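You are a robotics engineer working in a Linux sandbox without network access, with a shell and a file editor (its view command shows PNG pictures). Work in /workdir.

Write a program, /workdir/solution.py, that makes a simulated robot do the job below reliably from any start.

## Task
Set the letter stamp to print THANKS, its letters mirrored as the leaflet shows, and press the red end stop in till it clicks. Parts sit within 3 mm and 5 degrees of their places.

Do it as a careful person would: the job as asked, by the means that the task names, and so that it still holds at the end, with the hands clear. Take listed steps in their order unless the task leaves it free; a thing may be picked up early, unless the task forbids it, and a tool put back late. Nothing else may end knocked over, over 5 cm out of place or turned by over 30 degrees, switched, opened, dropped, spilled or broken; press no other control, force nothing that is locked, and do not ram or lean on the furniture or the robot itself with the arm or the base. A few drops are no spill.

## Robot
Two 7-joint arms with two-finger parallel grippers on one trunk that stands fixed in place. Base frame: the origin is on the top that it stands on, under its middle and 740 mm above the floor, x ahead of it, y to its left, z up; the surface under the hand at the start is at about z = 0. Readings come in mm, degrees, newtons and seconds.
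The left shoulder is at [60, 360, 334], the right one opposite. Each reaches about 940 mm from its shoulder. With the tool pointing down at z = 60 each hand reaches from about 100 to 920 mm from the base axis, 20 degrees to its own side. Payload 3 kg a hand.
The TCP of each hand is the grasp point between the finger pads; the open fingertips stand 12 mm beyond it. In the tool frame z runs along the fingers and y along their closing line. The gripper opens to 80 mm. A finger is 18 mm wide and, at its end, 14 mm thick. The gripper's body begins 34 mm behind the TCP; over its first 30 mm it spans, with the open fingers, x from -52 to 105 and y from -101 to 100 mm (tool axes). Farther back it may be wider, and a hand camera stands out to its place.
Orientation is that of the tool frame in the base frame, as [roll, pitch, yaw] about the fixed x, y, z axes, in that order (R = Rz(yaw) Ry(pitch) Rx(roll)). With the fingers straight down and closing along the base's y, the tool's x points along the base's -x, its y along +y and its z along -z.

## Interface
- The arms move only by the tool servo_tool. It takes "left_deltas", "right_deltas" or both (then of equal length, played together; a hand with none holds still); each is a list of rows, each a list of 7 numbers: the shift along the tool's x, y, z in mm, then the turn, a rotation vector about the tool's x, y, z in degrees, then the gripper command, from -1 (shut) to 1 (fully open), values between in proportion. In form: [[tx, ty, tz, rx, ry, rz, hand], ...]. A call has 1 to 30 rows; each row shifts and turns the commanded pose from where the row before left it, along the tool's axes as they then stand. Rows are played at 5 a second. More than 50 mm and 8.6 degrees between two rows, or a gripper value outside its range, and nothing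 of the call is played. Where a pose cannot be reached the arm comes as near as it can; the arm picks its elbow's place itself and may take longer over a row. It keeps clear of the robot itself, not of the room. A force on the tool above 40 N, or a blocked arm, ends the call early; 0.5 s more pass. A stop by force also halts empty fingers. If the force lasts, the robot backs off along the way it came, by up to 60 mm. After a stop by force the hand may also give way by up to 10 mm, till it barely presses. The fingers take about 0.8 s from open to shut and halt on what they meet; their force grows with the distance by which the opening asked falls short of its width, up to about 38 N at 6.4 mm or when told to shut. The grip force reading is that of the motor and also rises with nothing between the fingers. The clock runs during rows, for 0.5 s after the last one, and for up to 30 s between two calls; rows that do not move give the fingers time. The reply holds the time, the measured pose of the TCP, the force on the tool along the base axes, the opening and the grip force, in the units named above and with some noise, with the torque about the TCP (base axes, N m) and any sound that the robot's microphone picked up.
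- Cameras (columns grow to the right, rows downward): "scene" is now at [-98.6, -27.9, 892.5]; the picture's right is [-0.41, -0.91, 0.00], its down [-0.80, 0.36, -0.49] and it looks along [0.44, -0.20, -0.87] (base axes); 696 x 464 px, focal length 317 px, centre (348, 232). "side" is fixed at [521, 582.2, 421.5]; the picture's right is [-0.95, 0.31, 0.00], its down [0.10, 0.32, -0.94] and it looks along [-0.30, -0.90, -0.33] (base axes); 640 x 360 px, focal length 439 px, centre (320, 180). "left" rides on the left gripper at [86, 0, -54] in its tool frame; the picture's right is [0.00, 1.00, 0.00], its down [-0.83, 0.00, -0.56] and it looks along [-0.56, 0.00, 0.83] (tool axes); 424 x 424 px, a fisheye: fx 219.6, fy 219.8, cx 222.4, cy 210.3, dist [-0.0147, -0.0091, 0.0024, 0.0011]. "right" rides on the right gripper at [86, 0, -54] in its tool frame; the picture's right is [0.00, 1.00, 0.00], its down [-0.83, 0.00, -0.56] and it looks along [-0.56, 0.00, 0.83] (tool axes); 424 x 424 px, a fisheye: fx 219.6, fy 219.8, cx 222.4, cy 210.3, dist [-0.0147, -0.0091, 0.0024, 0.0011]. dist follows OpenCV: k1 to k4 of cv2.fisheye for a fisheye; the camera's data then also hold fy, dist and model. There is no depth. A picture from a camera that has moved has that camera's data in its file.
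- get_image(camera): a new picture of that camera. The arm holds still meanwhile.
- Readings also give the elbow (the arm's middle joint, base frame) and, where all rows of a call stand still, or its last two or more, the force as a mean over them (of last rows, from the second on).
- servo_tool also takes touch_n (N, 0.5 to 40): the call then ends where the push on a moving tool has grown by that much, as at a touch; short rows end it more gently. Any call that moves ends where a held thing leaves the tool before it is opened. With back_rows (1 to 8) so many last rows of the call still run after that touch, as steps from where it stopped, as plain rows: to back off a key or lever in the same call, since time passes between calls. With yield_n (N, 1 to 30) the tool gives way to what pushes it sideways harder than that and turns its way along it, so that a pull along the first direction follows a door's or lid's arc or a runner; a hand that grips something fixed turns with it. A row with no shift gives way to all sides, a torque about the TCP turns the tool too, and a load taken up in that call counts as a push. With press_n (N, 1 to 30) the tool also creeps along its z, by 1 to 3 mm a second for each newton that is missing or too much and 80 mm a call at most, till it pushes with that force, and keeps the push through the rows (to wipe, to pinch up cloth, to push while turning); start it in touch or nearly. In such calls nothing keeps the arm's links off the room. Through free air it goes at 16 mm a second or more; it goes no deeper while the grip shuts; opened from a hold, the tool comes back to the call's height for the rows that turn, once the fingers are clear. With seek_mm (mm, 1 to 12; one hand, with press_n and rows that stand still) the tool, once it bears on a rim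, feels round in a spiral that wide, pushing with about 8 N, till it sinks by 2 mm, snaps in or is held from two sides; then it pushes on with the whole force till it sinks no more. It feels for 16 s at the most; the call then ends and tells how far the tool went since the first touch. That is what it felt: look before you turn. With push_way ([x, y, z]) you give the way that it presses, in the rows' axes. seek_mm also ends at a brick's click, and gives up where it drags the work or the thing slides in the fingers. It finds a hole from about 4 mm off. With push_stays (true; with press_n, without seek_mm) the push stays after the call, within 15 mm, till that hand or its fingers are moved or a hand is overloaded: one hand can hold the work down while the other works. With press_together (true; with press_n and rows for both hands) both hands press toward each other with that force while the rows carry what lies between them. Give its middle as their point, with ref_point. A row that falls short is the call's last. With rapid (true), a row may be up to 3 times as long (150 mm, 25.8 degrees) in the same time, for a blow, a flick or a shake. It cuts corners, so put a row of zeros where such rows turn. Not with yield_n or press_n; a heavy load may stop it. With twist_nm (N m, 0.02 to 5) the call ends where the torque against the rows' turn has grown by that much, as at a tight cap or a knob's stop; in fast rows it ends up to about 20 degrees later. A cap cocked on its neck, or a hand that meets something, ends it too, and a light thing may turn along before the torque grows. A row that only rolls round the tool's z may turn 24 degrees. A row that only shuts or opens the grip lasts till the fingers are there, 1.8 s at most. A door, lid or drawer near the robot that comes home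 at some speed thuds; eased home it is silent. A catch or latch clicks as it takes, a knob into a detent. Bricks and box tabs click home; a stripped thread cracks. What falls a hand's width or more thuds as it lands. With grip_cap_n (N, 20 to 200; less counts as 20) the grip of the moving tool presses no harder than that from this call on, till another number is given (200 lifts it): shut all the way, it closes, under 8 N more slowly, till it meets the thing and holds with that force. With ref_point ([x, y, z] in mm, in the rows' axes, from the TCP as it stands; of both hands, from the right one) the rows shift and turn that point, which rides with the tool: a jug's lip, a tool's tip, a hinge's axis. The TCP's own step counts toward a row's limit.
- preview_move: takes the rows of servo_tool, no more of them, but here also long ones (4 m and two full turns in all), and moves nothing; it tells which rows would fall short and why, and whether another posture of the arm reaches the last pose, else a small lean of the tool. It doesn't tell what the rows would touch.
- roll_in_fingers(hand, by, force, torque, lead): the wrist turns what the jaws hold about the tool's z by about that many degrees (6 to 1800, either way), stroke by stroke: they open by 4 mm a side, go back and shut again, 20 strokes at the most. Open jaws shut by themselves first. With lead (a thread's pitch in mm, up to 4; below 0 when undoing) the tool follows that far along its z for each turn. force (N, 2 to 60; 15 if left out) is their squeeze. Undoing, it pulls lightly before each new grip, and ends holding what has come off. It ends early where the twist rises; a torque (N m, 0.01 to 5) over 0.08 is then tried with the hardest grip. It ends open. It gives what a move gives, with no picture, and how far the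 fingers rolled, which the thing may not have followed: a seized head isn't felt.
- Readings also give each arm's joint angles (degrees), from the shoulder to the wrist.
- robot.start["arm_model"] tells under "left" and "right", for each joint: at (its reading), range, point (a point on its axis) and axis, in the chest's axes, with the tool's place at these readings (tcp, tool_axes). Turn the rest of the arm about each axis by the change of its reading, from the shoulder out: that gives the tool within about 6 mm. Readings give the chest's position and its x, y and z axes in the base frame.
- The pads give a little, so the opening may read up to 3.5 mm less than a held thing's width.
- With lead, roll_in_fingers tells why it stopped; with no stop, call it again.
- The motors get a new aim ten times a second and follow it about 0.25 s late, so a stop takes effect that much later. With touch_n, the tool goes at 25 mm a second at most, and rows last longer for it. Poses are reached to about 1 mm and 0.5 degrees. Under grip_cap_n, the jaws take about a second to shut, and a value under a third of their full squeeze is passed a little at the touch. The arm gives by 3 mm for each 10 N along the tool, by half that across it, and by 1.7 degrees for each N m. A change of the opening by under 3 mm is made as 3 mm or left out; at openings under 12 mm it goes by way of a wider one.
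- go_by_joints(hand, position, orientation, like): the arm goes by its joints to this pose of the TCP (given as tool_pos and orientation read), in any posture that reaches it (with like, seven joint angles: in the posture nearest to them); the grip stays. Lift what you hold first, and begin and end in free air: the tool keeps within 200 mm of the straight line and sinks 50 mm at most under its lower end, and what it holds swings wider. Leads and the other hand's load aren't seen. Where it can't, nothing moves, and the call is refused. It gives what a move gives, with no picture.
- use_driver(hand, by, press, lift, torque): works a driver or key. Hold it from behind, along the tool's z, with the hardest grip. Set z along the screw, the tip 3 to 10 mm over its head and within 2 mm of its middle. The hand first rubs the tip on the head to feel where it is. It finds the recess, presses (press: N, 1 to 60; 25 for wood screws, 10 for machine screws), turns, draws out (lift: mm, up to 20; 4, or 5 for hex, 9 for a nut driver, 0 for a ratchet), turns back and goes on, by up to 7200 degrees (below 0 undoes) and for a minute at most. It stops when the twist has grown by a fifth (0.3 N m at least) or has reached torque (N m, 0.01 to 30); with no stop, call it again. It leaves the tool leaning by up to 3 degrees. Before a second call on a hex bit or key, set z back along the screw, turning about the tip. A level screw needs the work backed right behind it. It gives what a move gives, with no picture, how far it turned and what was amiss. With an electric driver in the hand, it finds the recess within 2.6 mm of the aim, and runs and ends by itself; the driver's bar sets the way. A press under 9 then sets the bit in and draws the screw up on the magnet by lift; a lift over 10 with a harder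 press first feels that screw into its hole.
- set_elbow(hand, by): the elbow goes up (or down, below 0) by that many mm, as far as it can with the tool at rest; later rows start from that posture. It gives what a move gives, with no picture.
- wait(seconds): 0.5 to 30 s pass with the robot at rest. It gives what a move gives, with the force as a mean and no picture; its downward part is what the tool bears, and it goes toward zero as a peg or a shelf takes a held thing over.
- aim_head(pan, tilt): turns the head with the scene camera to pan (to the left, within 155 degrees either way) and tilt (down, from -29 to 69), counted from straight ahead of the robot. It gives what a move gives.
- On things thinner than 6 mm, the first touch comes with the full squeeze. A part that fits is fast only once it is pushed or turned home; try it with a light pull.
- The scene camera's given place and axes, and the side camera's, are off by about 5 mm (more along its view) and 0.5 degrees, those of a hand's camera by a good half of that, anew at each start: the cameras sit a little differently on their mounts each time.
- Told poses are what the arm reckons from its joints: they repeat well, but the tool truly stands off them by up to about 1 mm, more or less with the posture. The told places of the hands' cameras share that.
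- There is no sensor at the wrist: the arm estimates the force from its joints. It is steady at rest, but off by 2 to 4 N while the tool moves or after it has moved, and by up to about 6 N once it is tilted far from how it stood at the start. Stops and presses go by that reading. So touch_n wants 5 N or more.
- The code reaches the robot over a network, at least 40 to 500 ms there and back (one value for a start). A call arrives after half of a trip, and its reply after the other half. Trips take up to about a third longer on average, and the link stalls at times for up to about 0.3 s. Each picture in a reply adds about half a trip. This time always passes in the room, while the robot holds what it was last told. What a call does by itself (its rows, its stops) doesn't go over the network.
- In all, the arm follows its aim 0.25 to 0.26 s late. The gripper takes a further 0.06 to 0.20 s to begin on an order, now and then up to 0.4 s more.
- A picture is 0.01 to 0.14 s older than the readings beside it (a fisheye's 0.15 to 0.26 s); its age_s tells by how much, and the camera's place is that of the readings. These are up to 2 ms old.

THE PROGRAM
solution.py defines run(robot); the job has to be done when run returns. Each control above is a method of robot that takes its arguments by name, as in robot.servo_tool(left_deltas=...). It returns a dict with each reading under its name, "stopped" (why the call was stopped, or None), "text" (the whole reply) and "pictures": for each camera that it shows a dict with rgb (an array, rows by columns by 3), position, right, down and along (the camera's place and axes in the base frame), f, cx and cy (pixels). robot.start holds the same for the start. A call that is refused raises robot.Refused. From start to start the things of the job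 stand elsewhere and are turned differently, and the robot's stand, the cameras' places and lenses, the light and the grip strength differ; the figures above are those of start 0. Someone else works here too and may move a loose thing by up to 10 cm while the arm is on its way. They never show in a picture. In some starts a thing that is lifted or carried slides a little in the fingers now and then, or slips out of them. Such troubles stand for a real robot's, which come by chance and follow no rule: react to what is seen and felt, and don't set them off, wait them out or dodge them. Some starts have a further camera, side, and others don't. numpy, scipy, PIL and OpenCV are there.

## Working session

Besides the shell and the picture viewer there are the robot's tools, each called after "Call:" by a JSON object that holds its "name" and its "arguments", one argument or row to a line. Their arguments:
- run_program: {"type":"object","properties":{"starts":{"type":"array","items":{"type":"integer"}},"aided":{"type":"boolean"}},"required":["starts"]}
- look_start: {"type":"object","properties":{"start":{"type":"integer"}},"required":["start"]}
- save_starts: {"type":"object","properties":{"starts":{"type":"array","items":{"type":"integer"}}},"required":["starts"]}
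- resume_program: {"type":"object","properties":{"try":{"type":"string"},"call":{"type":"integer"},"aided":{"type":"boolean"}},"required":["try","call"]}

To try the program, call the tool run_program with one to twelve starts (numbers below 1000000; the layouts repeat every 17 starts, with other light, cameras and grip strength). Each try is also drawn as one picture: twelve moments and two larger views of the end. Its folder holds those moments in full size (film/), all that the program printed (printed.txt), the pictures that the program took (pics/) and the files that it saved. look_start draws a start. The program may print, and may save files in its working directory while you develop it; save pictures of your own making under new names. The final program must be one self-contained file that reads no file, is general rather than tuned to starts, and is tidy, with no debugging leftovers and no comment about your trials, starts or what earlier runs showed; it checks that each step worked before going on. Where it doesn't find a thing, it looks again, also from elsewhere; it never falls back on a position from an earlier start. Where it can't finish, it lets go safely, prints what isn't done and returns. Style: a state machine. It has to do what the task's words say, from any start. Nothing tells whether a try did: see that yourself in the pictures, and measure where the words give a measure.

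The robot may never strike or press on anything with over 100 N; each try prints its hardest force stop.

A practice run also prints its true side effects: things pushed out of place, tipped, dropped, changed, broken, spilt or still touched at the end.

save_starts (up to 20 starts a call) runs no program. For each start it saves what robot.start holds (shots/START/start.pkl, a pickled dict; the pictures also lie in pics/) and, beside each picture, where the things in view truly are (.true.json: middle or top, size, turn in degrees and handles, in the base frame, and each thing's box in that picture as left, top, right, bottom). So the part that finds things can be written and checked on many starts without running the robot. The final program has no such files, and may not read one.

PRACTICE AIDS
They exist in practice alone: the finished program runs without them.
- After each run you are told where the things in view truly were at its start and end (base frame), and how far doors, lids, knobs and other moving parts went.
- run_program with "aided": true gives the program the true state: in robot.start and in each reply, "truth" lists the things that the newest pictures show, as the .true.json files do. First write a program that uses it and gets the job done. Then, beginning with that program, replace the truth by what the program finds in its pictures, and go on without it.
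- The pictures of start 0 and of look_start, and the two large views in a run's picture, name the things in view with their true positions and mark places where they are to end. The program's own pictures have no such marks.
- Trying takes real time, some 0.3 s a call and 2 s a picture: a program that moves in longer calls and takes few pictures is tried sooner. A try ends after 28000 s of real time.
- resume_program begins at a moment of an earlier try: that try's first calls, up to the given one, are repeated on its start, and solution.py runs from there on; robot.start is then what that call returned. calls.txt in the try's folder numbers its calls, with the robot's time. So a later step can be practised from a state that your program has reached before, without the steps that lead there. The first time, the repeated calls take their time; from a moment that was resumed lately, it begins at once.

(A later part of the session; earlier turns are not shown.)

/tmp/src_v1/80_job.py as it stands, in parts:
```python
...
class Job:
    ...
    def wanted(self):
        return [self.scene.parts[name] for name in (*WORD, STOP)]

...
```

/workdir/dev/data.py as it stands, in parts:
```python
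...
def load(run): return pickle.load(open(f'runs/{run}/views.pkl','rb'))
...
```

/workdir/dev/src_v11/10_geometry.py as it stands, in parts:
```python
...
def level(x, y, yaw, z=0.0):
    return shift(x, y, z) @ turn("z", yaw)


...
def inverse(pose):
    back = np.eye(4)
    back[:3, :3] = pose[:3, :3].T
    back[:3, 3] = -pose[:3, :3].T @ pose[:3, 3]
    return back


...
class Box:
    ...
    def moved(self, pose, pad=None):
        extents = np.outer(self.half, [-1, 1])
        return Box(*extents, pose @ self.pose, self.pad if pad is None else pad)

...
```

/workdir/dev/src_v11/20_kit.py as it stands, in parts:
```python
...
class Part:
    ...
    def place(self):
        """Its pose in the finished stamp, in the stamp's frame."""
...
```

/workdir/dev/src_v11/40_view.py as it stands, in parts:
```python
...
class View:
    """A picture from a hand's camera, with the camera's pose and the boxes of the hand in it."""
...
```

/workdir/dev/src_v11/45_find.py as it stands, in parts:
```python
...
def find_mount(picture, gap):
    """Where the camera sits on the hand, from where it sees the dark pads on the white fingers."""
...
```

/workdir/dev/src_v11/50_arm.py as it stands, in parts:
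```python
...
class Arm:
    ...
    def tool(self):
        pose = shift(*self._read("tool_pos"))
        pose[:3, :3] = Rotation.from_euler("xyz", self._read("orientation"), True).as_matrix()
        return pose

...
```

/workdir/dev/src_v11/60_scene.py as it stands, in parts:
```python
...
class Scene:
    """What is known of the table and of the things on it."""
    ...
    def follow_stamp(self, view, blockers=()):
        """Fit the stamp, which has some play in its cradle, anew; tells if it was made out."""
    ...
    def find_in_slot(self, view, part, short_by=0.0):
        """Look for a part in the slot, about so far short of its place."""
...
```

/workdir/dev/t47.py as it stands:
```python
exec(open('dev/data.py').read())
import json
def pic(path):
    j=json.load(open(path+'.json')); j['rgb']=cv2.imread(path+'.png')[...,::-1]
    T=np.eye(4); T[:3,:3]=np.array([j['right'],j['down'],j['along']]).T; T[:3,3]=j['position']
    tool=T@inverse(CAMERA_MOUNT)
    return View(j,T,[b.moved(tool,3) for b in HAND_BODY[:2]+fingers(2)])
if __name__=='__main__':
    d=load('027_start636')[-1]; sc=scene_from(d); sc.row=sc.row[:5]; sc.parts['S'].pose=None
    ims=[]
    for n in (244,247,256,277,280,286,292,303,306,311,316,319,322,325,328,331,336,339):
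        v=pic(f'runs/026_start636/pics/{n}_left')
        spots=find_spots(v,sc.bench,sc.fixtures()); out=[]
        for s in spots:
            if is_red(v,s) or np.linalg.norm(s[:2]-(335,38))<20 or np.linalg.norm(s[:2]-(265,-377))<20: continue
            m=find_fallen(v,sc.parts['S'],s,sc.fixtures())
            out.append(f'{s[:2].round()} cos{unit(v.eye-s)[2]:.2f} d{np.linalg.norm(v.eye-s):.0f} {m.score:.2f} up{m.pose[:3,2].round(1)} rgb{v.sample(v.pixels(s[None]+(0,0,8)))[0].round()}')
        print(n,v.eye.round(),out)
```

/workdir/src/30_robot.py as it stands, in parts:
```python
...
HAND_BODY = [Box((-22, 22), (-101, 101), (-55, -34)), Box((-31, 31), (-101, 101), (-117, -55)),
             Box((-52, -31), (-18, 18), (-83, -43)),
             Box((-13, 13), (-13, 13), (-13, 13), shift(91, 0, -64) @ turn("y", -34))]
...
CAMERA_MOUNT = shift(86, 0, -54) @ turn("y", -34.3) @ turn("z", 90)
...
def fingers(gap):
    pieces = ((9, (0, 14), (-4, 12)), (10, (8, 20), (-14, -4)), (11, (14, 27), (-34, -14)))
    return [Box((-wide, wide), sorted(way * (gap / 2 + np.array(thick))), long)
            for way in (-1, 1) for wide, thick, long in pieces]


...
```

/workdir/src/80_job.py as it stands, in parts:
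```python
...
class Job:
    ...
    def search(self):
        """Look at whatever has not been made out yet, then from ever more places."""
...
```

View /tmp/end4.png

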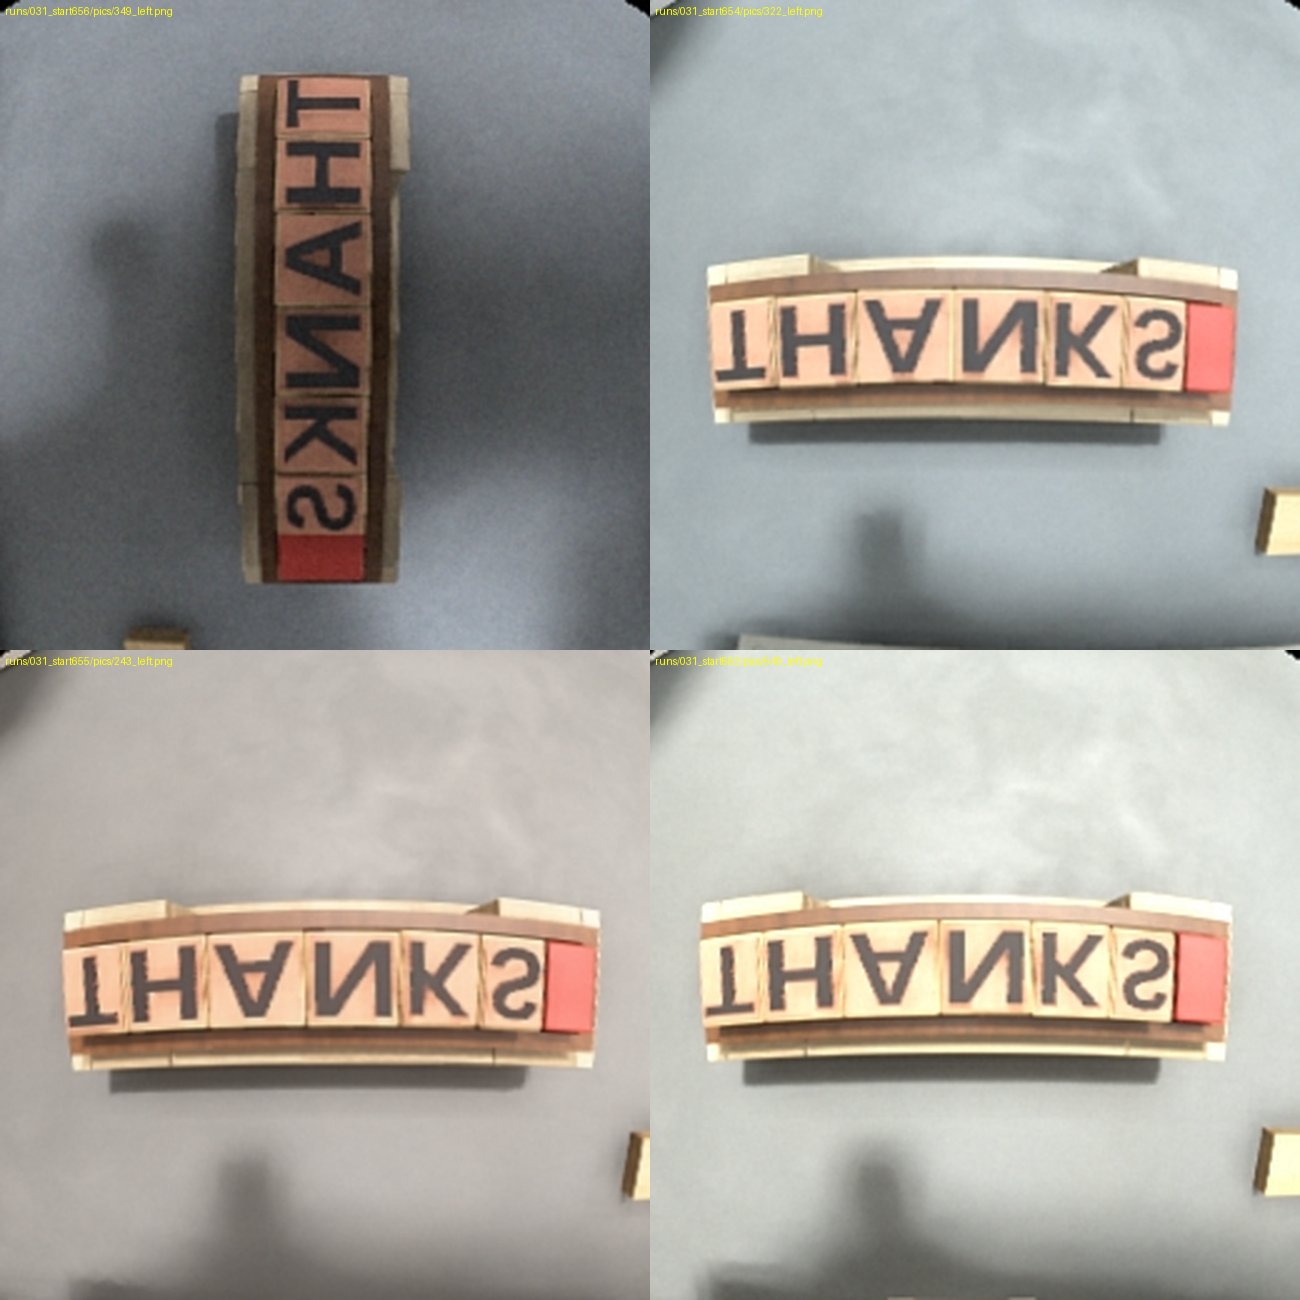

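```bash
cd /workdir && for v in 2 3 4 5 6 7 8 9 10; do echo "== v$v"; grep -n -A22 "def close_up" dev/src_v$v/80_job.py | grep -n "arm.move\|arm.go\|OVER\|touch" ; done; cat dev/data.py | head -40; cat src/50_arm.py
```

```text
== v2
8:294-            arm.go(shift(*back) @ arm.aim, speed=10)
14:300-        arm.move(self.in_slot_by(1.0, height), speed=5, touch=self.TOUCH)
== v3
8:294-            arm.go(shift(*back) @ arm.aim, speed=10)
14:300-        arm.move(self.in_slot_by(1.0, height), speed=5, touch=self.TOUCH)
== v4
8:343-            arm.go(shift(*back) @ arm.aim, speed=10)
13:348-        arm.move(self.in_slot_by(1.0, 0, height), speed=5, touch=self.TOUCH)
== v5
8:353-            arm.go(shift(*back) @ arm.aim, speed=10)
13:358-        arm.move(self.in_slot_by(1.0, 0, height), speed=5, touch=self.TOUCH)
== v6
8:358-            arm.go(shift(*back) @ arm.aim, speed=10)
13:363-        arm.move(self.in_slot_by(1.0, 0, height), speed=5, touch=self.TOUCH)
== v7
8:358-            arm.go(shift(*back) @ arm.aim, speed=10)
13:363-        arm.move(self.in_slot_by(0, 0, height), speed=5, touch=self.TOUCH)
== v8
8:369-            arm.go(shift(*back) @ arm.aim, speed=10)
13:374-        arm.move(self.in_slot_by(0, 0, height), speed=5, touch=self.TOUCH)
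== v9
8:369-            arm.go(shift(*back) @ arm.aim, speed=10)
13:374-        arm.move(self.in_slot_by(0, 0, height), speed=5, touch=self.TOUCH)
== v10
8:369-            arm.go(shift(*back) @ arm.aim, speed=10)
13:374-        arm.move(self.in_slot_by(0, 0, height), speed=5, touch=self.TOUCH)
import sys,pickle,glob; sys.path.insert(0,'dev')
from cam import tile,save,grid
for f in sorted(glob.glob('src/*.py')): exec(compile(open(f).read(),f,"exec"))
np.set_printoptions(suppress=True,precision=2,linewidth=200)
def toolpose(st,s):
    T=shift(*st[s+'_tool_pos']); T[:3,:3]=Rotation.from_euler('xyz',st[s+'_orientation'],True).as_matrix(); return T
def screens_(tool,gap): return [b.moved(tool,1.5) for b in HAND_BODY[:2]+fingers(gap)]
MOUNTS=pickle.load(open('dev/mounts.pkl','rb'))
RUNS=['005_start14','005_start3','005_start7']
def views():
    for run in RUNS:
        T,log=pickle.load(open(f'runs/{run}/log.pkl','rb'))
        for tag,s,p,st in log:
            tool=toolpose(st,s); yield run,T,tag,s,View(p,tool@MOUNTS[run,s],screens_(tool,80)),tool
def rect(v,pose,w,h,res):
    u,vv=np.meshgrid((np.arange(int(w/res))+.5)*res-w/2,(np.arange(int(h/res))+.5)*res-h/2)
    return v.sample(v.pixels(carry(pose,np.stack([u,-vv,0*u],-1))))
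def u8(im): return np.clip(im,0,255).astype(np.uint8)
def load(run): return pickle.load(open(f'runs/{run}/views.pkl','rb'))
def view_of(d): return View(d['picture'],d['tool']@d['mount'],[b.moved(d['tool'],0.7) for b in HAND_BODY[:2]+fingers(d['gap']+2)])
def scene_from(d):
    sc=Scene(); sc.bench,sc.stamp,sc.leaflet=d['bench'],d['stamp'],d['leaflet']
    for n,p in d['poses'].items(): sc.parts[n].pose=p
    sc.row=[sc.parts[n] for n in d['row']]; sc.strays=list(d.get('strays',[])); return sc
def fmt(T): return f'{T[:3,3]}{rotation_vector(T)}'
# ---------------------------------------------------------------- moving

OUT_OF_REACH = "its aim is out of reach"


class Arm:
    """One arm with its gripper and camera."""

    def __init__(self, robot, readings, sounds, side):
        self.robot, self.readings, self.sounds, self.side = robot, readings, sounds, side
        self.aim = self.tool
        self.grip = 1.0
        self.mount = CAMERA_MOUNT
        self.shunned = []  # tool poses that have proved of no use

    def _read(self, name):
        return np.array(self.readings[f"{self.side}_{name}"], float)

    @property
    def tool(self):
        pose = shift(*self._read("tool_pos"))
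        pose[:3, :3] = Rotation.from_euler("xyz", self._read("orientation"), True).as_matrix()
        return pose

    @property
    def joints(self):
        return self._read("joint angles")

    @property
    def gap(self):
        return float(self._read("finger_gap"))

    @property
    def force(self):
        return self._read("ft_force")

    @property
    def holding(self):
        return self.grip == -1 and self.gap > 8

    def is_at(self, tool):
        return np.less(apart(self.tool, tool), (6, 5)).all()

    def shuns(self, tool):
        return any(np.less(apart(tool, pose), (60, 8)).all() for pose in self.shunned)

    def _note(self, reply):
        self.readings.update(reply)
        self.sounds.append(str(reply.get("heard", "")))
        return reply["stopped"]

    def _play(self, poses, rest=0, **options):
        """Lead the tool through poses, one to a row."""
        steps = [inverse(a) @ b for a, b in zip([self.aim, *poses], poses)] + [np.eye(4)] * rest
        rows = [[*map(float, [*step[:3, 3], *rotation_vector(step)]), self.grip] for step in steps]
        try:
            reply = self.robot.servo_tool(**{f"{self.side}_deltas": rows}, **options)
        except self.robot.Refused as refusal:
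            raise Setback(f"the {self.side} arm was refused a move: {refusal}")
        stopped = self._note(reply)
        start, self.aim = self.aim, self.tool if stopped else poses[-1]
        if stopped and "on the row's line" in stopped:
            way = poses[-1][:3, 3] - start[:3, 3]
            share = (self.tool[:3, 3] - start[:3, 3]) @ way / max(way @ way, 1e-6)
            self.aim = between(start, poses[-1], share)
        elif "out of reach" in reply["text"]:
            self.aim = self.tool
            if np.greater(apart(self.tool, poses[-1]), (2.5, 2)).any():
                self.shunned.append(poses[-1])
                stopped = stopped or OUT_OF_REACH
        return stopped

    def move(self, target, speed=100.0, touch=None, rest=0):
        """Go straight to a pose. Returns None, or why the arm stopped on the way."""
        length, angle = apart(self.aim, target)
        count = int(np.clip(np.ceil(max(5 * length / speed, angle / 6)), 1, 30 - rest))
        return self._play([between(self.aim, target, (k + 1) / count) for k in range(count)],
                          rest, **({"touch_n": touch} if touch else {}))

    def go(self, target, **options):
        """A move that is to meet nothing."""
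        stopped = self.move(target, **options)
        if stopped:
            raise Setback(f"the {self.side} arm was stopped: {stopped}")

    def seek(self, push, radius):
        """Press straight down, and feel round till the thing in the fingers sinks into its hole."""
        self._play([self.aim], 4, press_n=push, seek_mm=radius,
                   push_way=(-self.tool[2, :3]).tolist())
        self.aim = self.tool

    def take_bearings(self):
        """In free air, reckon from the measured pose if it has strayed from the commanded one."""
        distance, angle = apart(self.aim, self.tool)
        if distance > 1.0 or angle > 1.0:
            self.aim = self.tool

    def open_to(self, gap):
        grip = float(np.clip(gap / 40 - 1, -1, 1))
        if grip != self.grip:
            self.grip = grip
            self._play([self.aim])

    def swing(self, joints):
        """Go to a posture by the joints, in pieces short enough to keep to the straight way.

        Tells whether the arm got there; it goes no farther once it has strayed from that way.
        """
        start = self.joints
        count = int(np.ceil((np.abs(joints - start) / [45, 35, 60, 45, 90, 60, 150]).max()))
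        postures = np.linspace(start, joints, count + 1)
        for before, after in zip(postures, postures[1:]):
            tool = link_frames(self.side, after)[6]
            angles = Rotation.from_matrix(tool[:3, :3]).as_euler("xyz", True)
            try:
                stopped = self._note(self.robot.go_by_joints(
                    hand=self.side, position=tool[:3, 3].tolist(), orientation=angles.tolist(),
                    like=after.tolist()))
                self.aim = self.tool if stopped else tool
            except self.robot.Refused:
                stopped = self._play(link_frames(self.side, np.linspace(before, after, 30))[:, 6])
            if stopped not in (None, OUT_OF_REACH):
                raise Setback(f"the {self.side} arm was stopped: {stopped}")
            if not self.is_at(tool) or np.abs(self.joints - after).max() > 8:
                self.aim = self.tool
                return False
        return True

    def picture(self):
        return self.robot.get_image(camera=self.side)["pictures"][self.side]

    def look(self):
        self.move(self.aim)
        screens = [box.moved(self.tool, 0.7) for box in HAND_BODY[:2] + fingers(self.gap + 2)]
        return View(self.picture(), self.tool @ self.mount, screens)


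class Hands:
    """Both arms, of which one works at a time, and the ways that they take."""

    def __init__(self, robot, scene):
        readings = dict(robot.start)
        self.scene = scene
        self.sounds = []
        self.arms = {side: Arm(robot, readings, self.sounds, side) for side in SIDES}
        self.working = self.arms["left"]

    def heard(self, *words):
        return any(word in sound for word in words for sound in self.sounds)

    def other(self, arm):
        return self.arms[SIDES[arm.side == "left"]]

    def router(self, arm, posture, load, margin=15):
        space = Space(arm.side, self.scene.obstacles(), self.other(arm).joints)
        return Router(space, arm.joints, posture, hand_points(arm.gap, load), margin)

    def travel(self, arm, posture, load=()):
        """Take a free way to a posture, with the boxes `load` given in the tool's frame.

        The way is planned anew whenever the arm has strayed from it.
        """
        goal, too_wide = link_frames(arm.side, posture)[6], np.inf
        for margin in (15, 15, 28, 15, 8, 8):
            if margin < too_wide:
                route = self.router(arm, posture, load, margin).shortest()
                if route is None:
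                    too_wide = margin
                elif all(map(arm.swing, route)) or arm.is_at(goal):
                    return
        arm.shunned.append(goal)
        raise Setback(f"the {arm.side} arm has no free way")

    def work_with(self, side):
        """Make one arm the working one, and have the other wait out of its way."""
        idle = self.other(self.arms[side])
        if apart(idle.tool, link_frames(idle.side, PARKED)[6])[0] > 20:
            self.working = idle
            self.travel(idle, PARKED)
        self.working = self.arms[side]

    def look_from(self, eye, headings=(180, 150, 210, 120, 240, 90, 270, 0), tilts=(15, 30)):
        """A view from a point, by the camera that gets there most easily; None if neither does."""
        tools = [shift(*eye) @ downward(heading, tilt) @ shift(*-CAMERA_MOUNT[:3, 3])
                 for tilt in tilts for heading in headings]
        room_known = self.scene.bench is not None
        for arm in [self.working, self.other(self.working)] if room_known else [self.arms["left"]]:
            idle = PARKED if room_known else self.other(arm).joints
            space, options = Space(arm.side, self.scene.obstacles(), idle), []
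            points = hand_points(arm.gap)
            for rank, tool in enumerate(tools):
                room = min(space.hand_room(tool, points)[0], carry(tool, points)[:, 2].min())
                found = room > 12 and not arm.shuns(tool) and space.posture([tool], arm.joints)
                options += [(found[1] + 12 * rank, found[0])] if found else []
            if options:
                if room_known:
                    self.work_with(arm.side)
                self.working = arm
                self.travel(arm, min(options, key=lambda option: option[0])[1])
                return arm.look()
        return None
```

```bash
cd /workdir && diff dev/src_v6/80_job.py dev/src_v7/80_job.py | head -150; ls -la --time-style=full-iso dev/src_v6/80_job.py dev/src_v7/80_job.py; ls -d --time-style=full-iso -l runs/* | awk '{print $7,$9}' | sed 's/_start.*//' | awk '!s[$2]++'
```

```text
36c36
<     SHORT_OF_ROW = (3, 6, 12)  # how far from the row a letter goes into the slot, from try to try
---
>     SHORT_OF_ROW = (4, 7, 13)  # how far from the row a letter goes into the slot, from try to try
363c363
<         arm.move(self.in_slot_by(1.0, 0, height), speed=5, touch=self.TOUCH)
---
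>         arm.move(self.in_slot_by(0, 0, height), speed=5, touch=self.TOUCH)
-rw-r--r-- 1 agent agent 19830 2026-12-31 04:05:25.770043347 +0000 dev/src_v6/80_job.py
-rw-r--r-- 1 agent agent 19828 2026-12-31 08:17:54.345226115 +0000 dev/src_v7/80_job.py
00:22:03.284480772 runs/002
00:24:27.388486850 runs/003
00:30:16.452501573 runs/004
00:38:23.440522113 runs/005
01:08:32.532598418 runs/006
01:20:44.936629309 runs/007
01:29:49.660652285 runs/008
01:34:17.708663591 runs/009
01:54:52.060715654 runs/010
02:27:27.668798138 runs/011
02:45:08.872842898 runs/012
02:47:03.836847747 runs/013
02:48:25.232851180 runs/014
02:53:55.368865104 runs/015
03:15:43.556920282 runs/016
03:22:09.136936545 runs/017
04:02:44.293039255 runs/018
04:12:04.929062902 runs/019
06:37:51.381431813 runs/020
08:17:40.913684441 runs/021
08:24:31.265701749 runs/022
08:32:04.341720859 runs/023
11:46:07.098211931 runs/024
11:55:11.286234884 runs/025
14:39:16.178650125 runs/026
14:53:27.310686025 runs/027
15:09:29.994726629 runs/028
16:27:24.042923773 runs/029
17:19:13.179054911 runs/030
17:34:28.719093527 runs/031
```

```bash
cd /workdir && cat > dev/t70.py <<'E'
# offsets of the letters in the holder's frame, from the last look at the finished stamp
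import sys
src=open('dev/t47.py').read().split("if __name__")[0]; exec(src)
import re,os
HOLD={1:(275,-222),4:(325,-272),13:(325,-272),10:(325,-472)}
for d in sorted(sum((glob.glob(f'runs/{r}_start*') for r in sys.argv[1:]),[])):
    if 'Done:' not in open(d+'/printed.txt').read(): continue
    s=int(d.split('start')[1]); hx,hy=HOLD.get(s%17,(325,-172))
    fs=sorted(f[:-5] for f in glob.glob(d+'/pics/*.json') if re.search('left|right',f))
    v=pic(fs[-1]); sc=Scene(); sc.bench=sc.stamp=level(hx,hy,-90)
    sc.row=list(sc.wanted)
    for p in sc.row: p.pose=sc.stamp@p.place()
    ok=sc.follow_stamp(v); ok=sc.follow_stamp(v)
    out=[]
    for p in sc.wanted[:6]:
        q=sc.find_in_slot(v,p)
        out.append(np.nan if q is None else (inverse(sc.stamp@p.place())@q)[0,3])
    print(d,s%17,fs[-1][-9:],ok,np.round(out,1),'mean %.1f'%np.nanmean(out),flush=True)
E
python3 dev/t70.py 031 030
```

```text
runs/030_start316 10 515_right True [ 1.5  1.2  1.   0.2  0.2 -0.7] mean 0.6
runs/030_start409 1 /385_left True [ 2.3  1.8  1.3  0.6  0.3 -0.4] mean 1.0
runs/030_start503 10 573_right True [ 4.3  3.7  3.2  2.   1.5 -1. ] mean 2.3
runs/030_start510 0 /283_left True [-1.2 -0.9 -0.8 -1.  -0.7 -1.2] mean -1.0
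runs/030_start537 10 390_right True [0.2 1.1 2.2 2.6 3.5 3.5] mean 2.2
runs/030_start571 10 401_right False [1.4 2.8 3.6 4.7 nan nan] mean 3.1
runs/030_start630 1 /424_left True [-0.4 -0.3 -0.4 -0.7 -0.4 -0.6] mean -0.4
runs/030_start649 3 /383_left True [ 0.9  0.6  0.3 -0.3 -0.2 -0.7] mean 0.1
runs/031_start654 8 /322_left True [-0.2 -0.5 -0.8 -1.  -0.9 -1.1] mean -0.8
runs/031_start655 9 /243_left True [ 1.3  1.1  1.1 -0.1 -0.2 -1. ] mean 0.4
runs/031_start656 10 /349_left True [-3.4 -3.1 -2.7 -2.7 -2.1 -2.1] mean -2.7
runs/031_start657 11 /309_left True [-0.2 -0.1 -0.2 -0.6 -0.4 -0.7] mean -0.4
runs/031_start658 12 /282_left True [ 1.4  1.4  1.1  0.4  0.4 -0.2] mean 0.7
runs/031_start659 13 /327_left True [-2.  -1.4 -1.2 -1.2 -1.  -1.4] mean -1.4
runs/031_start660 14 /334_left True [-1.  -0.6 -0.6 -0.8 -0.4 -0.9] mean -0.7
runs/031_start661 15 /267_left True [-1.1 -0.8 -0.5 -0.5 -0.3 -0.9] mean -0.7
runs/031_start662 16 /540_left True [-0.4 -0.3 -0.4 -0.7 -0.4 -0.5] mean -0.4
runs/031_start663 0 /294_left True [ 2.4  1.9  1.2 -0.1 -0.2 -1.7] mean 0.6
runs/031_start664 1 /326_left True [ 0.5  0.4  0.1 -0.4 -0.3 -0.7] mean -0.1
runs/031_start665 2 /304_left True [-0.1 -0.1 -0.2 -0.5 -0.2 -0.9] mean -0.3
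```

```bash
cd /workdir && for d in runs/020_* runs/021_* runs/022_*; do echo "$d: $(grep -v 'is in the slot' $d/printed.txt | cut -c1-140 | tr '\n' '|')"; done; cat dev/hooks.py; ls -la --time-style=full-iso dev/t3*.py dev/t4*.py | awk '{print $7,$9}'
```

```text
runs/020_start507: CHOOSE: no hand reaches the letter R|CHOOSE: no hand reaches the letter R|CHOOSE: no hand reaches the letter R|CHOOSE: no hand reaches the letter R|CHOOSE: no hand reaches the letter R|CHOOSE: no hand reaches the letter R|Not done: the letter R is not in its place.|
runs/021_start507: GRIP: the fingers missed the letter S|Done: the stamp is set to THANKS and its end stop has clicked.|
runs/022_start512: GRIP: the fingers missed the letter S|Done: the stamp is set to THANKS and its end stop has clicked.|
runs/022_start513: Done: the stamp is set to THANKS and its end stop has clicked.|
runs/022_start514: Done: the stamp is set to THANKS and its end stop has clicked.|
runs/022_start515: Done: the stamp is set to THANKS and its end stop has clicked.|
runs/022_start516: Done: the stamp is set to THANKS and its end stop has clicked.|
runs/022_start520: GRIP: the fingers missed the letter T|CARRY: the left arm was stopped: stopped (left hand): the held thing left the tool; the commanded pose is now the measured one|Done: the stamp is set to THANKS and its end stop has clicked.|
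runs/022_start523: Done: the stamp is set to THANKS and its end stop has clicked.|
runs/022_start537: CARRY: the right arm was stopped: stopped (right hand): the held thing left the tool; the commanded pose is now the measured one|APPROACH: the right arm was stopped: stopped (right hand): the force on the tool passed its limit at 62 N (the readings are from after the s|Done: the stamp is set to THANKS and its end stop has clicked.|
runs/022_start540: GRIP: the right arm was stopped: stopped in row 4 (right hand): the held thing left the tool; the commanded pose is now the measured one|Done: the stamp is set to THANKS and its end stop has clicked.|
runs/022_start554: GRIP: the fingers missed the letter A|GRIP: the right arm was stopped: stopped in row 9 (right hand): the held thing left the tool; the commanded pose is now the measured one|SET_DOWN: the right arm was stopped: stopped in row 4 (right hand): the held thing left the tool; the commanded pose is now the measured one|GRIP: the right arm was stopped: stopped in row 9 (right hand): the held thing left the tool; the commanded pose is now the measured one|GRIP: the right arm was stopped: stopped in row 9 (right hand): the held thing left the tool; the commanded pose is now the measured one|Done: the stamp is set to THANKS and its end stop has clicked.|
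runs/022_start557: Done: the stamp is set to THANKS and its end stop has clicked.|
runs/022_start562: Done: the stamp is set to THANKS and its end stop has clicked.|


# ---- development only
import pickle, time, traceback
np.set_printoptions(suppress=True, precision=1, linewidth=200)
_LOG = open('trace.txt', 'w'); _VIEWS = []; _JOB = []
def _say(*a): print(*a, file=_LOG, flush=True)
def _fmt(T): return f'{T[:3,3]}{rotation_vector(T)}'
_n0 = Arm._note
def _note(self, reply):
    r = _n0(self, reply); J = _JOB[0]
    h = ' '.join(l for l in reply['text'].splitlines() if 'heard' in l)
    if h: h += str([k for k in reply if 'heard' in k or 'sound' in k])
    t = self.tool; rel = carry(inverse(J.scene.stamp), t[:3,3]) if J.scene.stamp is not None else t[:3,3]
    _say(f"   #{_CALLS[0]} t{reply['time']:.0f} {self.side[0]} {t[:3,3]} rel{rel} h{heading_of(t):.0f} t{tilt_of(t):.0f} gap{self.gap:.1f} F{self.force} q{self.joints.round().astype(int).tolist()}", h, ('STOP ' + r) if r else '')
    return r
Arm._note = _note
_l0 = Arm.look
def _look(self):
    pics = []; p0 = self.picture
    def grab():
        pics.append(p0()); return pics[-1]
    self.picture = grab
    v = _l0(self); del self.picture; J = _JOB[0]
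    _VIEWS.append(dict(call=_CALLS[0], picture=pics[0], tool=self.tool, mount=self.mount, gap=self.gap, side=self.side, hold=J.hold, part=J.plan and J.plan.part.name,
        bench=J.scene.bench, stamp=J.scene.stamp, leaflet=J.scene.leaflet, poses={n: None if p.pose is None else p.pose.copy() for n, p in J.scene.parts.items()}, row=[p.name for p in J.scene.row], state=_STATE[0],
        joints={s: a.joints for s, a in J.hands.arms.items()}, strays=list(J.scene.strays)))
    _say(f'   look {len(_VIEWS)-1} (call {_CALLS[0]})'); return v
Arm.look = _look
_STATE = ['']; _CALLS = [0]
def _wrap(name):
    f = getattr(Job, name)
    def g(self):
        _STATE[0] = name; _say(name.upper(), f'cpu{time.process_time():.0f}')
        try: r = f(self)
        except Setback as e: _say('  SETBACK', e); raise
        if r in (State.APPROACH, State.FETCH):
            p = self.plan; _say('  plan', p.part.name, p.side, 'stage' if p.rest is not None else 'slot', 'tilt', round(tilt_of(p.pick.tool)), p.pose[:3,3], round(heading_of(p.pose)), 'up', p.pose[2,:3], '->', p.put.tool[:3,3], round(tilt_of(p.put.tool)))
        if name in ('survey', 'search', 'set_down', 'review'): _say('  known', {n: (*p.pose[:3,3].round().tolist(), round(heading_of(p.pose))) for n, p in self.scene.parts.items() if p.pose is not None and p not in self.scene.row}, 'strays', self.scene.strays)
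        return r
    setattr(Job, name, g)
for _s in State:
    if _s is not State.DONE: _wrap(_s.name.lower())
_s0 = Scene.find_in_slot
def _fis(self, view, part, *a):
    p = _s0(self, view, part, *a); _say('  inslot', part.name, None if p is None else _fmt(inverse(self.stamp @ part.place()) @ p)); return p
Scene.find_in_slot = _fis
_h0 = find_hold
def find_hold(view, part, tool, hold):
    h = _h0(view, part, tool, hold)
    _say('  hold change', part.name, None if h is None else _fmt(hold @ inverse(h))); return h
_f0 = fit_holder
def fit_holder(view, stamp, *a):
    r = _f0(view, stamp, *a); _say('  holder', r[0][:3,3], f'{heading_of(r[0]):.2f} share {r[1]:.2f}'); return r
_r0 = refine
def refine(*a, **k):
    m = _r0(*a, **k)
    if _STATE[0] not in ('survey', 'search', 'approach'): _say(f'    refine {m.part.name} {a[1].score:.2f}->{m.score:.2f}')
    return m
_w0 = Arm.swing
def _swing(self, joints):
    r = _w0(self, joints)
    if not r: _say('   STRAYED', np.round(joints))
    return r
Arm.swing = _swing
class _Counting:
    def __init__(self, robot): self._r = robot
    def __getattr__(self, k):
        v = getattr(self._r, k)
        if not callable(v) or k == 'Refused': return v
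        def g(*a, **kw):
            _CALLS[0] += 1
            try:
                r = v(*a, **kw)
                if k == 'go_by_joints':
                    dev = np.abs(np.array(r[kw['hand'] + '_joint angles']) - kw['like']).max()
                    if dev > 3: _say(f'   DEVIATION {dev:.0f}', np.round(kw['like']))
                return r
            except self._r.Refused as e: _say('   REFUSED', k, str(e)[:120]); raise
        return g
def run(robot):
    job = Job(_Counting(robot)); _JOB.append(job)
    try: job.run()
    finally: pickle.dump(_VIEWS, open('views.pkl', 'wb'))
00:43:52.390972475 dev/t3.py
02:47:13.820898986 dev/t30.py
02:54:05.608865536 dev/t31.py
02:55:07.716768403 dev/t32.py
02:57:24.660873932 dev/t33.py
03:02:19.430614858 dev/t34.py
03:03:08.919875386 dev/t35.py
03:03:37.536904564 dev/t36.py
03:33:12.596661135 dev/t37.py
03:33:48.441538693 dev/t38.py
03:41:28.700985453 dev/t39.py
00:44:10.164536737 dev/t4.py
03:41:02.305577607 dev/t40.py
03:45:13.914945712 dev/t41.py
03:45:43.969553358 dev/t42.py
07:50:51.829616573 dev/t43.py
11:33:51.236486683 dev/t44.py
11:37:23.594189851 dev/t45.py
14:54:21.088012437 dev/t46.py
14:54:21.356367759 dev/t47.py
14:54:41.356991945 dev/t48.py
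14:58:30.349776153 dev/t49.py
```

```bash
cd /workdir && for d in runs/019_*; do echo "$d: $(grep -v 'is in the slot' $d/printed.txt | cut -c1-110 | tr '\n' '|')"; done; echo; python3 - <<'E'
import glob,re,numpy as np
# forces and holder shifts at CLOSE_UP, with (<=019) and without (>=022) the 1 mm overshoot
for runs in (['017','019'],['022','024','026','030']):
    F=[];hold=[];ins=[]
    for r in runs:
        for t in glob.glob(f'runs/{r}_*/trace.txt'):
            L=open(t).read().split('\n')
            for i,l in enumerate(L):
                if l.startswith('CLOSE_UP'):
                    j=i+1; rows=[]
                    while j<len(L) and L[j].startswith('  '): rows.append(L[j]); j+=1
                    prev=[x for x in L[max(0,i-4):i] if ' F[' in x]
                    rows=[x for x in rows if ' F[' in x]
                    if len(rows)==3 and prev:
                        f=lambda x:np.array(re.search(r' F\[(.*?)\]',x).group(1).split(),float)
                        F.append((f(rows[0])-f(prev[-1]))[1]); hold.append('STOP' in rows[0])
                m=re.match(r'  inslot (\w) \[(.*?)\]',l)
                if m and any(x.startswith('CHECK_ROW') for x in L[i-8:i]): ins.append(float(m.group(2).split()[0]))
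    print(runs,len(F),'dFy pct',np.percentile(F,[1,10,50,90,99]).round(1),'stopped',np.mean(hold).round(2),'inslot x',np.percentile(ins,[1,5,25,50,75,95,99]).round(1))
E
```

```text
runs/019_start500: CARRY: the left arm was stopped: stopped (left hand): the held thing left the tool; the commanded pose is now |CARRY: the left arm was stopped: stopped (left hand): the held thing left the tool; the commanded pose is now |Done: the stamp is set to THANKS and its end stop has clicked.|
runs/019_start501: Done: the stamp is set to THANKS and its end stop has clicked.|
runs/019_start502: GRIP: the fingers missed the letter H|Done: the stamp is set to THANKS and its end stop has clicked.|
runs/019_start503: CARRY: the right arm was stopped: stopped (right hand): the held thing left the tool; the commanded pose is no|GRIP: the fingers missed the letter H|GRIP: the right arm was stopped: stopped in row 8 (right hand): the held thing left the tool; the commanded po|CARRY: the right arm was stopped: stopped (right hand): the held thing left the tool; the commanded pose is no|Done: the stamp is set to THANKS and its end stop has clicked.|
runs/019_start504: Done: the stamp is set to THANKS and its end stop has clicked.|
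runs/019_start505: Done: the stamp is set to THANKS and its end stop has clicked.|
runs/019_start506: Done: the stamp is set to THANKS and its end stop has clicked.|
runs/019_start507: Done: the stamp is set to THANKS and its end stop has clicked.|
runs/019_start508: Done: the stamp is set to THANKS and its end stop has clicked.|
runs/019_start509: Done: the stamp is set to THANKS and its end stop has clicked.|
runs/019_start510: SET_DOWN: the left arm was stopped: stopped in row 4 (left hand): the held thing left the tool; the commanded |GRIP: the left arm was stopped: stopped in row 6 (left hand): the held thing left the tool; the commanded pose|SET_DOWN: the letter N has slipped out|GRIP: the left arm was stopped: stopped in row 9 (left hand): the held thing left the tool; the commanded pose|Done: the stamp is set to THANKS and its end stop has clicked.|
runs/019_start511: CHECK_ROW: the letter H is not seen in its place|Done: the stamp is set to THANKS and its end stop has clicked.|

['017', '019'] 128 dFy pct [-1.1 -0.5  0.6  2.1  3.4] stopped 0.0 inslot x [-1.  -0.5  0.3  0.8  1.2  1.8  2.3]
['022', '024', '026', '030'] 148 dFy pct [-1.3 -0.3  0.5  2.   3.8] stopped 0.0 inslot x [-1.9 -1.5 -0.7 -0.2  0.2  0.7  1.1]
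```

```bash
cd /workdir && grep -n "not seen in its place" -B62 -A30 runs/019_start511/trace.txt | cut -c1-190
```

```text
61-  inslot T [ 1.2 -0.1 -0.4][-0.4  0.1  0.2]
62-CHOOSE cpu6
63-  plan H left stage tilt 10 [ 365.4 -179.3   12. ] 52 up [0. 0. 1.] -> [ 356.1 -122.6   24.9] 10
64-APPROACH cpu9
65-   #44 t57 l [ 274.9 -287.8  134.8] rel[ 65.5   0.1 134.8] h90 t-2 gap41.1 F[-1.5 -0.6 -0.2] q[36, 45, 42, 95, -36, 52, 2]  
66-   #45 t59 l [ 365.9 -179.   124.7] rel[-43.4  91.  124.7] h157 t10 gap41.1 F[-1.3 -1.6 -0.6] q[42, 33, 18, 104, -5, 52, 39]  
67-   #46 t60 l [ 365.8 -179.2  124.5] rel[-43.2  90.9 124.5] h157 t10 gap41.1 F[-1.3 -1.5 -0.8] q[42, 33, 18, 104, -5, 52, 39]  
68-   look 8 (call 47)
69-GRIP cpu9
70-   #48 t62 l [ 365.2 -178.5   69.7] rel[-43.9  90.3  69.7] h159 t10 gap41.1 F[-1.8 -0.9 -0.7] q[44, 39, 16, 104, -6, 47, 41]  
71-   #49 t65 l [ 365.8 -178.8   25. ] rel[-43.6  90.9  25. ] h159 t10 gap41.1 F[-1.4 -1.7 -0.2] q[45, 44, 15, 103, -7, 43, 42]  
72-   #50 t66 l [ 365.8 -178.8   24.9] rel[-43.6  90.9  24.9] h159 t10 gap22.6 F[-1.5 -1.7  0. ] q[45, 44, 15, 103, -7, 43, 42]  
73-   #51 t68 l [ 365.2 -178.3  125. ] rel[-44.1  90.3 125. ] h159 t10 gap22.6 F[-0.1 -1.5 -1.7] q[43, 33, 18, 105, -4, 52, 41]  
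74-CARRY cpu9
75-   #52 t69 l [ 356.4 -122.5  125.1] rel[-99.9  81.5 125.1] h180 t10 gap22.6 F[-0.5 -1.2  0. ] q[39, 24, 18, 119, 2, 43, 55]  
76-SET_DOWN cpu9
77-   #53 t71 l [ 356.1 -122.5   54.7] rel[-99.9  81.2  54.7] h180 t10 gap22.6 F[-2.3 -1.8  0.1] q[41, 33, 16, 118, -1, 36, 55]  
78-   #54 t74 l [ 356.5 -122.6   25.1] rel[-99.8  81.6  25.1] h180 t10 gap22.6 F[-0.7 -1.5  0.8] q[41, 37, 15, 117, -2, 33, 55]  
79-   #55 t75 l [ 356.5 -122.6   25. ] rel[-99.8  81.6  25. ] h180 t10 gap40.7 F[-0.6 -1.4  0.4] q[41, 37, 15, 117, -2, 33, 55]  
80-   #56 t77 l [ 356.7 -122.6  124.5] rel[-99.8  81.8 124.5] h180 t10 gap40.7 F[-1.3 -1.1  0. ] q[39, 24, 18, 119, 2, 43, 54]  
81-   #57 t78 l [ 356.7 -122.7  124.2] rel[-99.7  81.8 124.2] h180 t10 gap40.7 F[-1.2 -1.1  0.1] q[39, 24, 18, 119, 2, 43, 54]  
82-   look 9 (call 58)
83-    refine E 0.95->0.96
84-    refine E 0.93->0.96
85-    refine H 0.91->0.97
86-    refine A 0.92->0.93
87-    refine A 0.85->0.93
88-    refine A 0.84->0.94
89-  known {'H': (355.0, -123.0, 12.0, 91), 'A': (394.0, -290.0, 12.0, 151), 'N': (152.0, -220.0, 12.0, 151), 'K': (290.0, -384.0, 12.0, 23), 'S': (130.0, -26.0, 12.0, 38), 'E': (286.0, -12.
90-CHOOSE cpu10
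91-  plan H left slot tilt -24 [ 355.1 -122.8   12. ] -89 up [0. 0. 1.] -> [ 274.8 -263.2   91.6] -24
92-APPROACH cpu11
93-   #59 t81 l [ 356.7 -122.6  124.2] rel[-99.8  81.8 124.2] h180 t10 gap36.6 F[-1.3 -1.2  0. ] q[39, 24, 18, 119, 2, 43, 54]  
94-   #60 t84 l [ 355.3 -120.   128. ] rel[-102.4   80.4  128. ] h91 t-24 gap36.6 F[-0.2 -0.1 -1.5] q[15, 24, 40, 137, -4, 5, -36]  
95-   #61 t85 l [ 355.4 -119.9  127.8] rel[-102.5   80.5  127.8] h91 t-24 gap36.6 F[-0.3 -0.1 -1.5] q[15, 24, 40, 137, -4, 5, -36]  
96-   look 10 (call 62)
97-GRIP cpu11
98-   #63 t87 l [ 354.9 -120.    72.2] rel[-102.4   80.    72.2] h91 t-24 gap36.6 F[ 0.6 -0.6  0.8] q[24, 32, 30, 135, -6, -2, -35]  
99-   #64 t89 l [ 354.8 -119.8   27.4] rel[-102.6   79.9   27.4] h91 t-24 gap36.6 F[-0.5 -1.   0.1] q[28, 38, 25, 133, -7, -6, -36]  
100-   #65 t90 l [ 354.7 -119.8   27.4] rel[-102.6   79.8   27.4] h91 t-24 gap25.2 F[-0.5 -1.   0.3] q[28, 38, 25, 133, -7, -6, -36]  
101-   #66 t93 l [ 354.4 -119.1  128.1] rel[-103.3   79.5  128.1] h91 t-24 gap25.2 F[-0.4 -1.6 -1.9] q[15, 24, 40, 138, -4, 5, -35]  
102-CARRY cpu11
103-   #67 t95 l [ 274.3 -263.2  137.3] rel[ 40.9  -0.5 137.3] h90 t-24 gap25.2 F[-1.  -1.4 -1.5] q[50, 30, 20, 119, -2, 10, -22]  
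104-AIM cpu11
105-   #68 t96 l [ 275.  -263.   136.9] rel[ 40.7   0.2 136.9] h90 t-24 gap25.2 F[-0.9 -1.3 -1.4] q[50, 30, 20, 119, -2, 10, -22]  
106-   look 11 (call 69)
107-  hold change H [-0.2 -0.   0.5][-0.   0.4  0. ]
108-  holder [ 275.  -222.6    0.3] -90.13 share 0.98
109-LOWER cpu12
110-   #70 t97 l [ 275.4 -260.9  127.1] rel[ 38.3   0.5 127.1] h90 t-24 gap25.2 F[-0.8 -1.9 -1.2] q[50, 31, 20, 119, -2, 9, -22]  
111-   #71 t99 l [ 275.1 -260.2  104.6] rel[ 37.6   0.2 104.6] h90 t-24 gap25.2 F[-0.1 -1.6 -0.7] q[51, 34, 19, 119, -3, 7, -22]  
112-   #72 t101 l [ 274.9 -260.7   91.5] rel[38.1 -0.  91.5] h90 t-24 gap25.2 F[ 0.3 -0.8  1.7] q[52, 36, 18, 118, -3, 6, -22]  
113-CLOSE_UP cpu12
114-   #73 t102 l [ 275.  -264.8   91.5] rel[42.2  0.1 91.5] h90 t-24 gap25.2 F[ 0.1 -1.6 -0.6] q[52, 36, 18, 117, -4, 6, -22]  
115-   #74 t104 l [ 274.9 -264.8   91.4] rel[42.2 -0.  91.4] h90 t-24 gap37.4 F[ 0.1 -1.4 -0.6] q[52, 36, 18, 117, -4, 6, -22]  
116-   #75 t105 l [ 274.7 -264.   136.3] rel[ 41.4  -0.2 136.3] h90 t-24 gap37.4 F[ 0.4 -2.  -0.1] q[50, 30, 20, 119, -2, 10, -22]  
117-CHECK_ROW cpu12
118-   #76 t106 l [ 274.8 -264.1  136.3] rel[ 41.5  -0.1 136.3] h90 t-24 gap37.4 F[ 0.6 -1.9 -0.1] q[50, 30, 20, 119, -2, 10, -22]  
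119-   look 12 (call 77)
120-  holder [ 274.8 -222.4    0. ] -90.11 share 0.96
121-    refine H 0.92->0.88
122-  inslot H [ 3.1 -0.  -0.9][-0.1 -0.9 -0.2]
123:  SETBACK the letter H is not seen in its place
124-RECOVER cpu12
125-CHOOSE cpu12
126-REVIEW cpu12
127-   #78 t109 l [ 343.9 -222.7  165.4] rel[  0.1  69.1 165.4] h-180 t15 gap37.4 F[-0.6 -2.  -0.7] q[42, 34, 22, 97, 1, 58, 61]  
128-   #79 t110 l [ 343.9 -222.7  165.3] rel[  0.1  69.1 165.3] h-180 t15 gap37.4 F[-0.5 -2.  -0.7] q[42, 34, 22, 98, 1, 58, 61]  
129-   look 13 (call 80)
130-    refine end stop 0.98->0.98
131-    refine N 0.95->0.97
132-    refine N 0.86->0.97
133-    refine R 0.88->0.92
134-    refine R 0.85->0.93
135-    refine K 0.94->0.97
136-    refine K 0.87->0.97
137-    refine A 0.95->0.96
138-    refine A 0.86->0.95
139-  holder [ 275.2 -222.9   -0.1] -89.95 share 0.99
140-    refine T 0.97->0.97
141-    refine T 0.60->0.58
142-  inslot T [ 2.   0.4 -0.8][ 1.5 -2.3 -0.8]
143-  known {'H': (275.0, -270.0, 75.0, -90), 'A': (394.0, -290.0, 12.0, 151), 'N': (152.0, -220.0, 12.0, 152), 'K': (289.0, -384.0, 12.0, 21), 'S': (130.0, -26.0, 12.0, 38), 'E': (286.0, -1
144-CHOOSE cpu12
145-  plan H left slot tilt -1 [ 275.2 -270.    75.1] -90 up [ 0. -0.  1.] -> [ 275.2 -266.9   89. ] 0
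146-APPROACH cpu13
147-   #81 t113 l [ 275.5 -269.8  133. ] rel[ 46.9   0.2 133. ] h90 t-1 gap37.4 F[-0.5 -1.1 -0.8] q[43, 39, 31, 100, -26, 48, -3]  
148-   #82 t114 l [ 275.8 -269.8  133.2] rel[ 46.9   0.5 133.2] h90 t-1 gap37.4 F[-0.5 -1.1 -0.7] q[43, 39, 31, 100, -26, 48, -3]  
149-   look 14 (call 83)
150-GRIP cpu13
151-   #84 t115 l [ 274.9 -269.1  132.9] rel[ 46.2  -0.4 132.9] h90 t-1 gap37.4 F[-0.7 -1.5 -0.6] q[43, 38, 32, 100, -26, 48, -4]  
152-   #85 t118 l [ 274.9 -268.5   88. ] rel[45.6 -0.4 88. ] h90 t-1 gap37.4 F[-0.6 -1.1 -0.6] q[45, 43, 29, 100, -28, 44, -2]  
153-   #86 t119 l [ 275.1 -268.5   88. ] rel[45.6 -0.2 88. ] h90 t-1 gap25.2 F[-0.7 -1.1 -0.7] q[45, 43, 29, 100, -28, 44, -2]  
```

```bash
cd /workdir && cat > dev/t71.py <<'E'
# replay: offsets of the letters in the holder's frame over a final run's pictures (mounts calibrated)
import sys,re,os,json
exec(open('dev/data.py').read())
HOLD={1:(275,-222),4:(325,-272),13:(325,-272),10:(325,-472)}
def raw(path):
    j=json.load(open(path+'.json')); j['rgb']=cv2.imread(path+'.png')[...,::-1]
    T=np.eye(4); T[:3,:3]=np.array([j['right'],j['down'],j['along']]).T; T[:3,3]=j['position']
    return j,T@inverse(CAMERA_MOUNT)
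def replay(d,last=None):
    s=int(d.split('start')[1]); hx,hy=HOLD.get(s%17,(325,-172))
    fs=sorted(f[:-5] for f in glob.glob(d+'/pics/*.json') if re.search('left|right',f) and '/000_' not in f)
    M={}
    for f in fs:
        side=f.split('_')[-1]
        if side not in M:
            m,sh=find_mount(raw(f)[0],80.)
            if sh>0.6: M[side]=m
    for f in fs[-last:] if last else fs[2:]:
        side=f.split('_')[-1]; j,tool=raw(f)
        if np.linalg.norm(np.array(j['position'][:2])-(hx,hy))>170 or j['position'][2]>330: continue
        v=View(j,tool@M[side],[b.moved(tool,.7) for b in HAND_BODY[:2]+fingers(40)])
        sc=Scene(); sc.bench=sc.stamp=level(hx,hy,-90)
        sc.row=list(sc.wanted)
        for p in sc.row: p.pose=sc.stamp@p.place()
        ok=sc.follow_stamp(v); ok=sc.follow_stamp(v)
        if not ok: continue
        out=[]
        for p in sc.wanted[:6]:
            q=sc.find_in_slot(v,p)
            out.append(np.nan if q is None else (inverse(sc.stamp@p.place())@q)[0,3])
        print(d[5:],f.split('/')[-1],v.eye.round(),'holder',(sc.stamp[:2,3]-(hx,hy)).round(1),np.round(out,1),flush=True)
if __name__=='__main__':
    for d in sys.argv[2:]: replay(d,int(sys.argv[1]))
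E
python3 dev/t71.py 0 runs/031_start656; python3 dev/t71.py 1 runs/031_*
```

```text
031_start656 024_left [ 297. -463.  291.] holder [1.9 2.5] [nan nan nan nan nan nan]
031_start656 043_right [ 189. -546.  230.] holder [0.6 1.3] [nan nan nan nan nan nan]
031_start656 055_right [ 332. -493.  239.] holder [1.  0.7] [nan nan nan nan nan nan]
031_start656 065_right [ 329. -492.  238.] holder [1.5 1.5] [-4.8  nan  nan  nan  nan  nan]
031_start656 073_right [ 387. -425.  204.] holder [-0.   0.4] [-4.5  nan  nan  nan  nan  nan]
031_start656 087_right [ 331. -435.  213.] holder [1.4 0.7] [nan nan nan nan nan nan]
031_start656 096_right [ 330. -434.  213.] holder [1.3 0.4] [-5.9 -6.9  nan  nan  nan  nan]
031_start656 125_right [ 330. -429.  227.] holder [1.6 0.5] [-3.5 -3.5 -3.5  nan  nan  nan]
031_start656 141_right [ 331. -404.  228.] holder [1.5 0.7] [ nan -3.6  nan  nan  nan  nan]
031_start656 150_right [ 329. -403.  229.] holder [1.3 1. ] [-3.4 -3.6 -3.5 -3.8  nan  nan]
031_start656 180_right [ 257. -619.  220.] holder [ 1.2 -0.1] [-3.8 -3.3 -3.3 -4.3  nan  nan]
031_start656 201_right [ 330. -378.  227.] holder [1. 0.] [ nan  nan -4.  -4.3 -4.4  nan]
031_start656 239_right [ 196. -502.  194.] holder [0. 0.] [nan nan nan nan nan nan]
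031_start656 250_right [ 330. -356.  228.] holder [1. 0.] [nan nan nan nan nan nan]
031_start656 258_right [ 330. -355.  228.] holder [1.1 0. ] [ nan  nan  nan -4.  -4.2 -5.2]
031_start656 317_left [ 324. -349.  221.] holder [1.9 0.7] [-2.9 -2.8 -3.6 -3.7 -4.   nan]
031_start656 326_left [ 326. -348.  219.] holder [1.9 1. ] [-2.3 -2.6 -2.5 -3.3 -2.6 -3.4]
031_start656 330_left [ 327. -391.  248.] holder [1.7 1.9] [-1.2 -0.9 -1.2 -1.7 -1.4 -2.1]
031_start656 349_left [ 326. -467.  241.] holder [1.8 1.5] [-2.  -1.9 -2.  -2.2 -1.9 -2.1]
031_start654 322_left [ 322. -176.  241.] holder [ 0.1 -1.7] [ 0.4 -0.  -0.4 -0.8 -0.9 -1.2]
031_start655 243_left [ 322. -172.  238.] holder [-1.5 -0.2] [-0.   0.  -0.1 -0.6 -0.5 -0.9]
031_start656 349_left [ 326. -467.  241.] holder [1.8 1.5] [-2.  -1.9 -2.  -2.2 -1.9 -2.1]
031_start657 309_left [ 327. -170.  241.] holder [ 0.7 -0.4] [ 0.3  0.3  0.  -0.5 -0.4 -0.8]
031_start658 282_left [ 323. -172.  239.] holder [-1.   0.6] [ 0.2  0.3  0.3 -0.1  0.1 -0.2]
031_start659 327_left [ 324. -271.  242.] holder [-0.8  0.8] [-0.1  0.1 -0.1 -0.4 -0.3 -1.1]
031_start660 334_left [ 324. -172.  242.] holder [-1.3  0.5] [ 0.3  0.4  0.2 -0.2 -0.1 -0.8]
031_start661 267_left [ 326. -176.  242.] holder [-1.3  0.6] [ 0.5  0.6  0.5  0.1  0.2 -0.7]
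031_start662 540_left [ 328. -173.  240.] holder [ 0.7 -2. ] [-0.2 -0.2 -0.3 -0.7 -0.4 -0.6]
031_start663 294_left [ 324. -171.  236.] holder [-1.4 -0.3] [-0.1 -0.  -0.6 -1.1 -0.8 -1.9]
031_start664 326_left [ 275. -224.  240.] holder [-1.5 -1.3] [ 0.7  0.5  0.2 -0.3 -0.3 -0.7]
031_start665 304_left [ 326. -173.  239.] holder [-1.5  0.8] [-0.6 -0.5 -0.5 -0.7 -0.4 -0.9]
```

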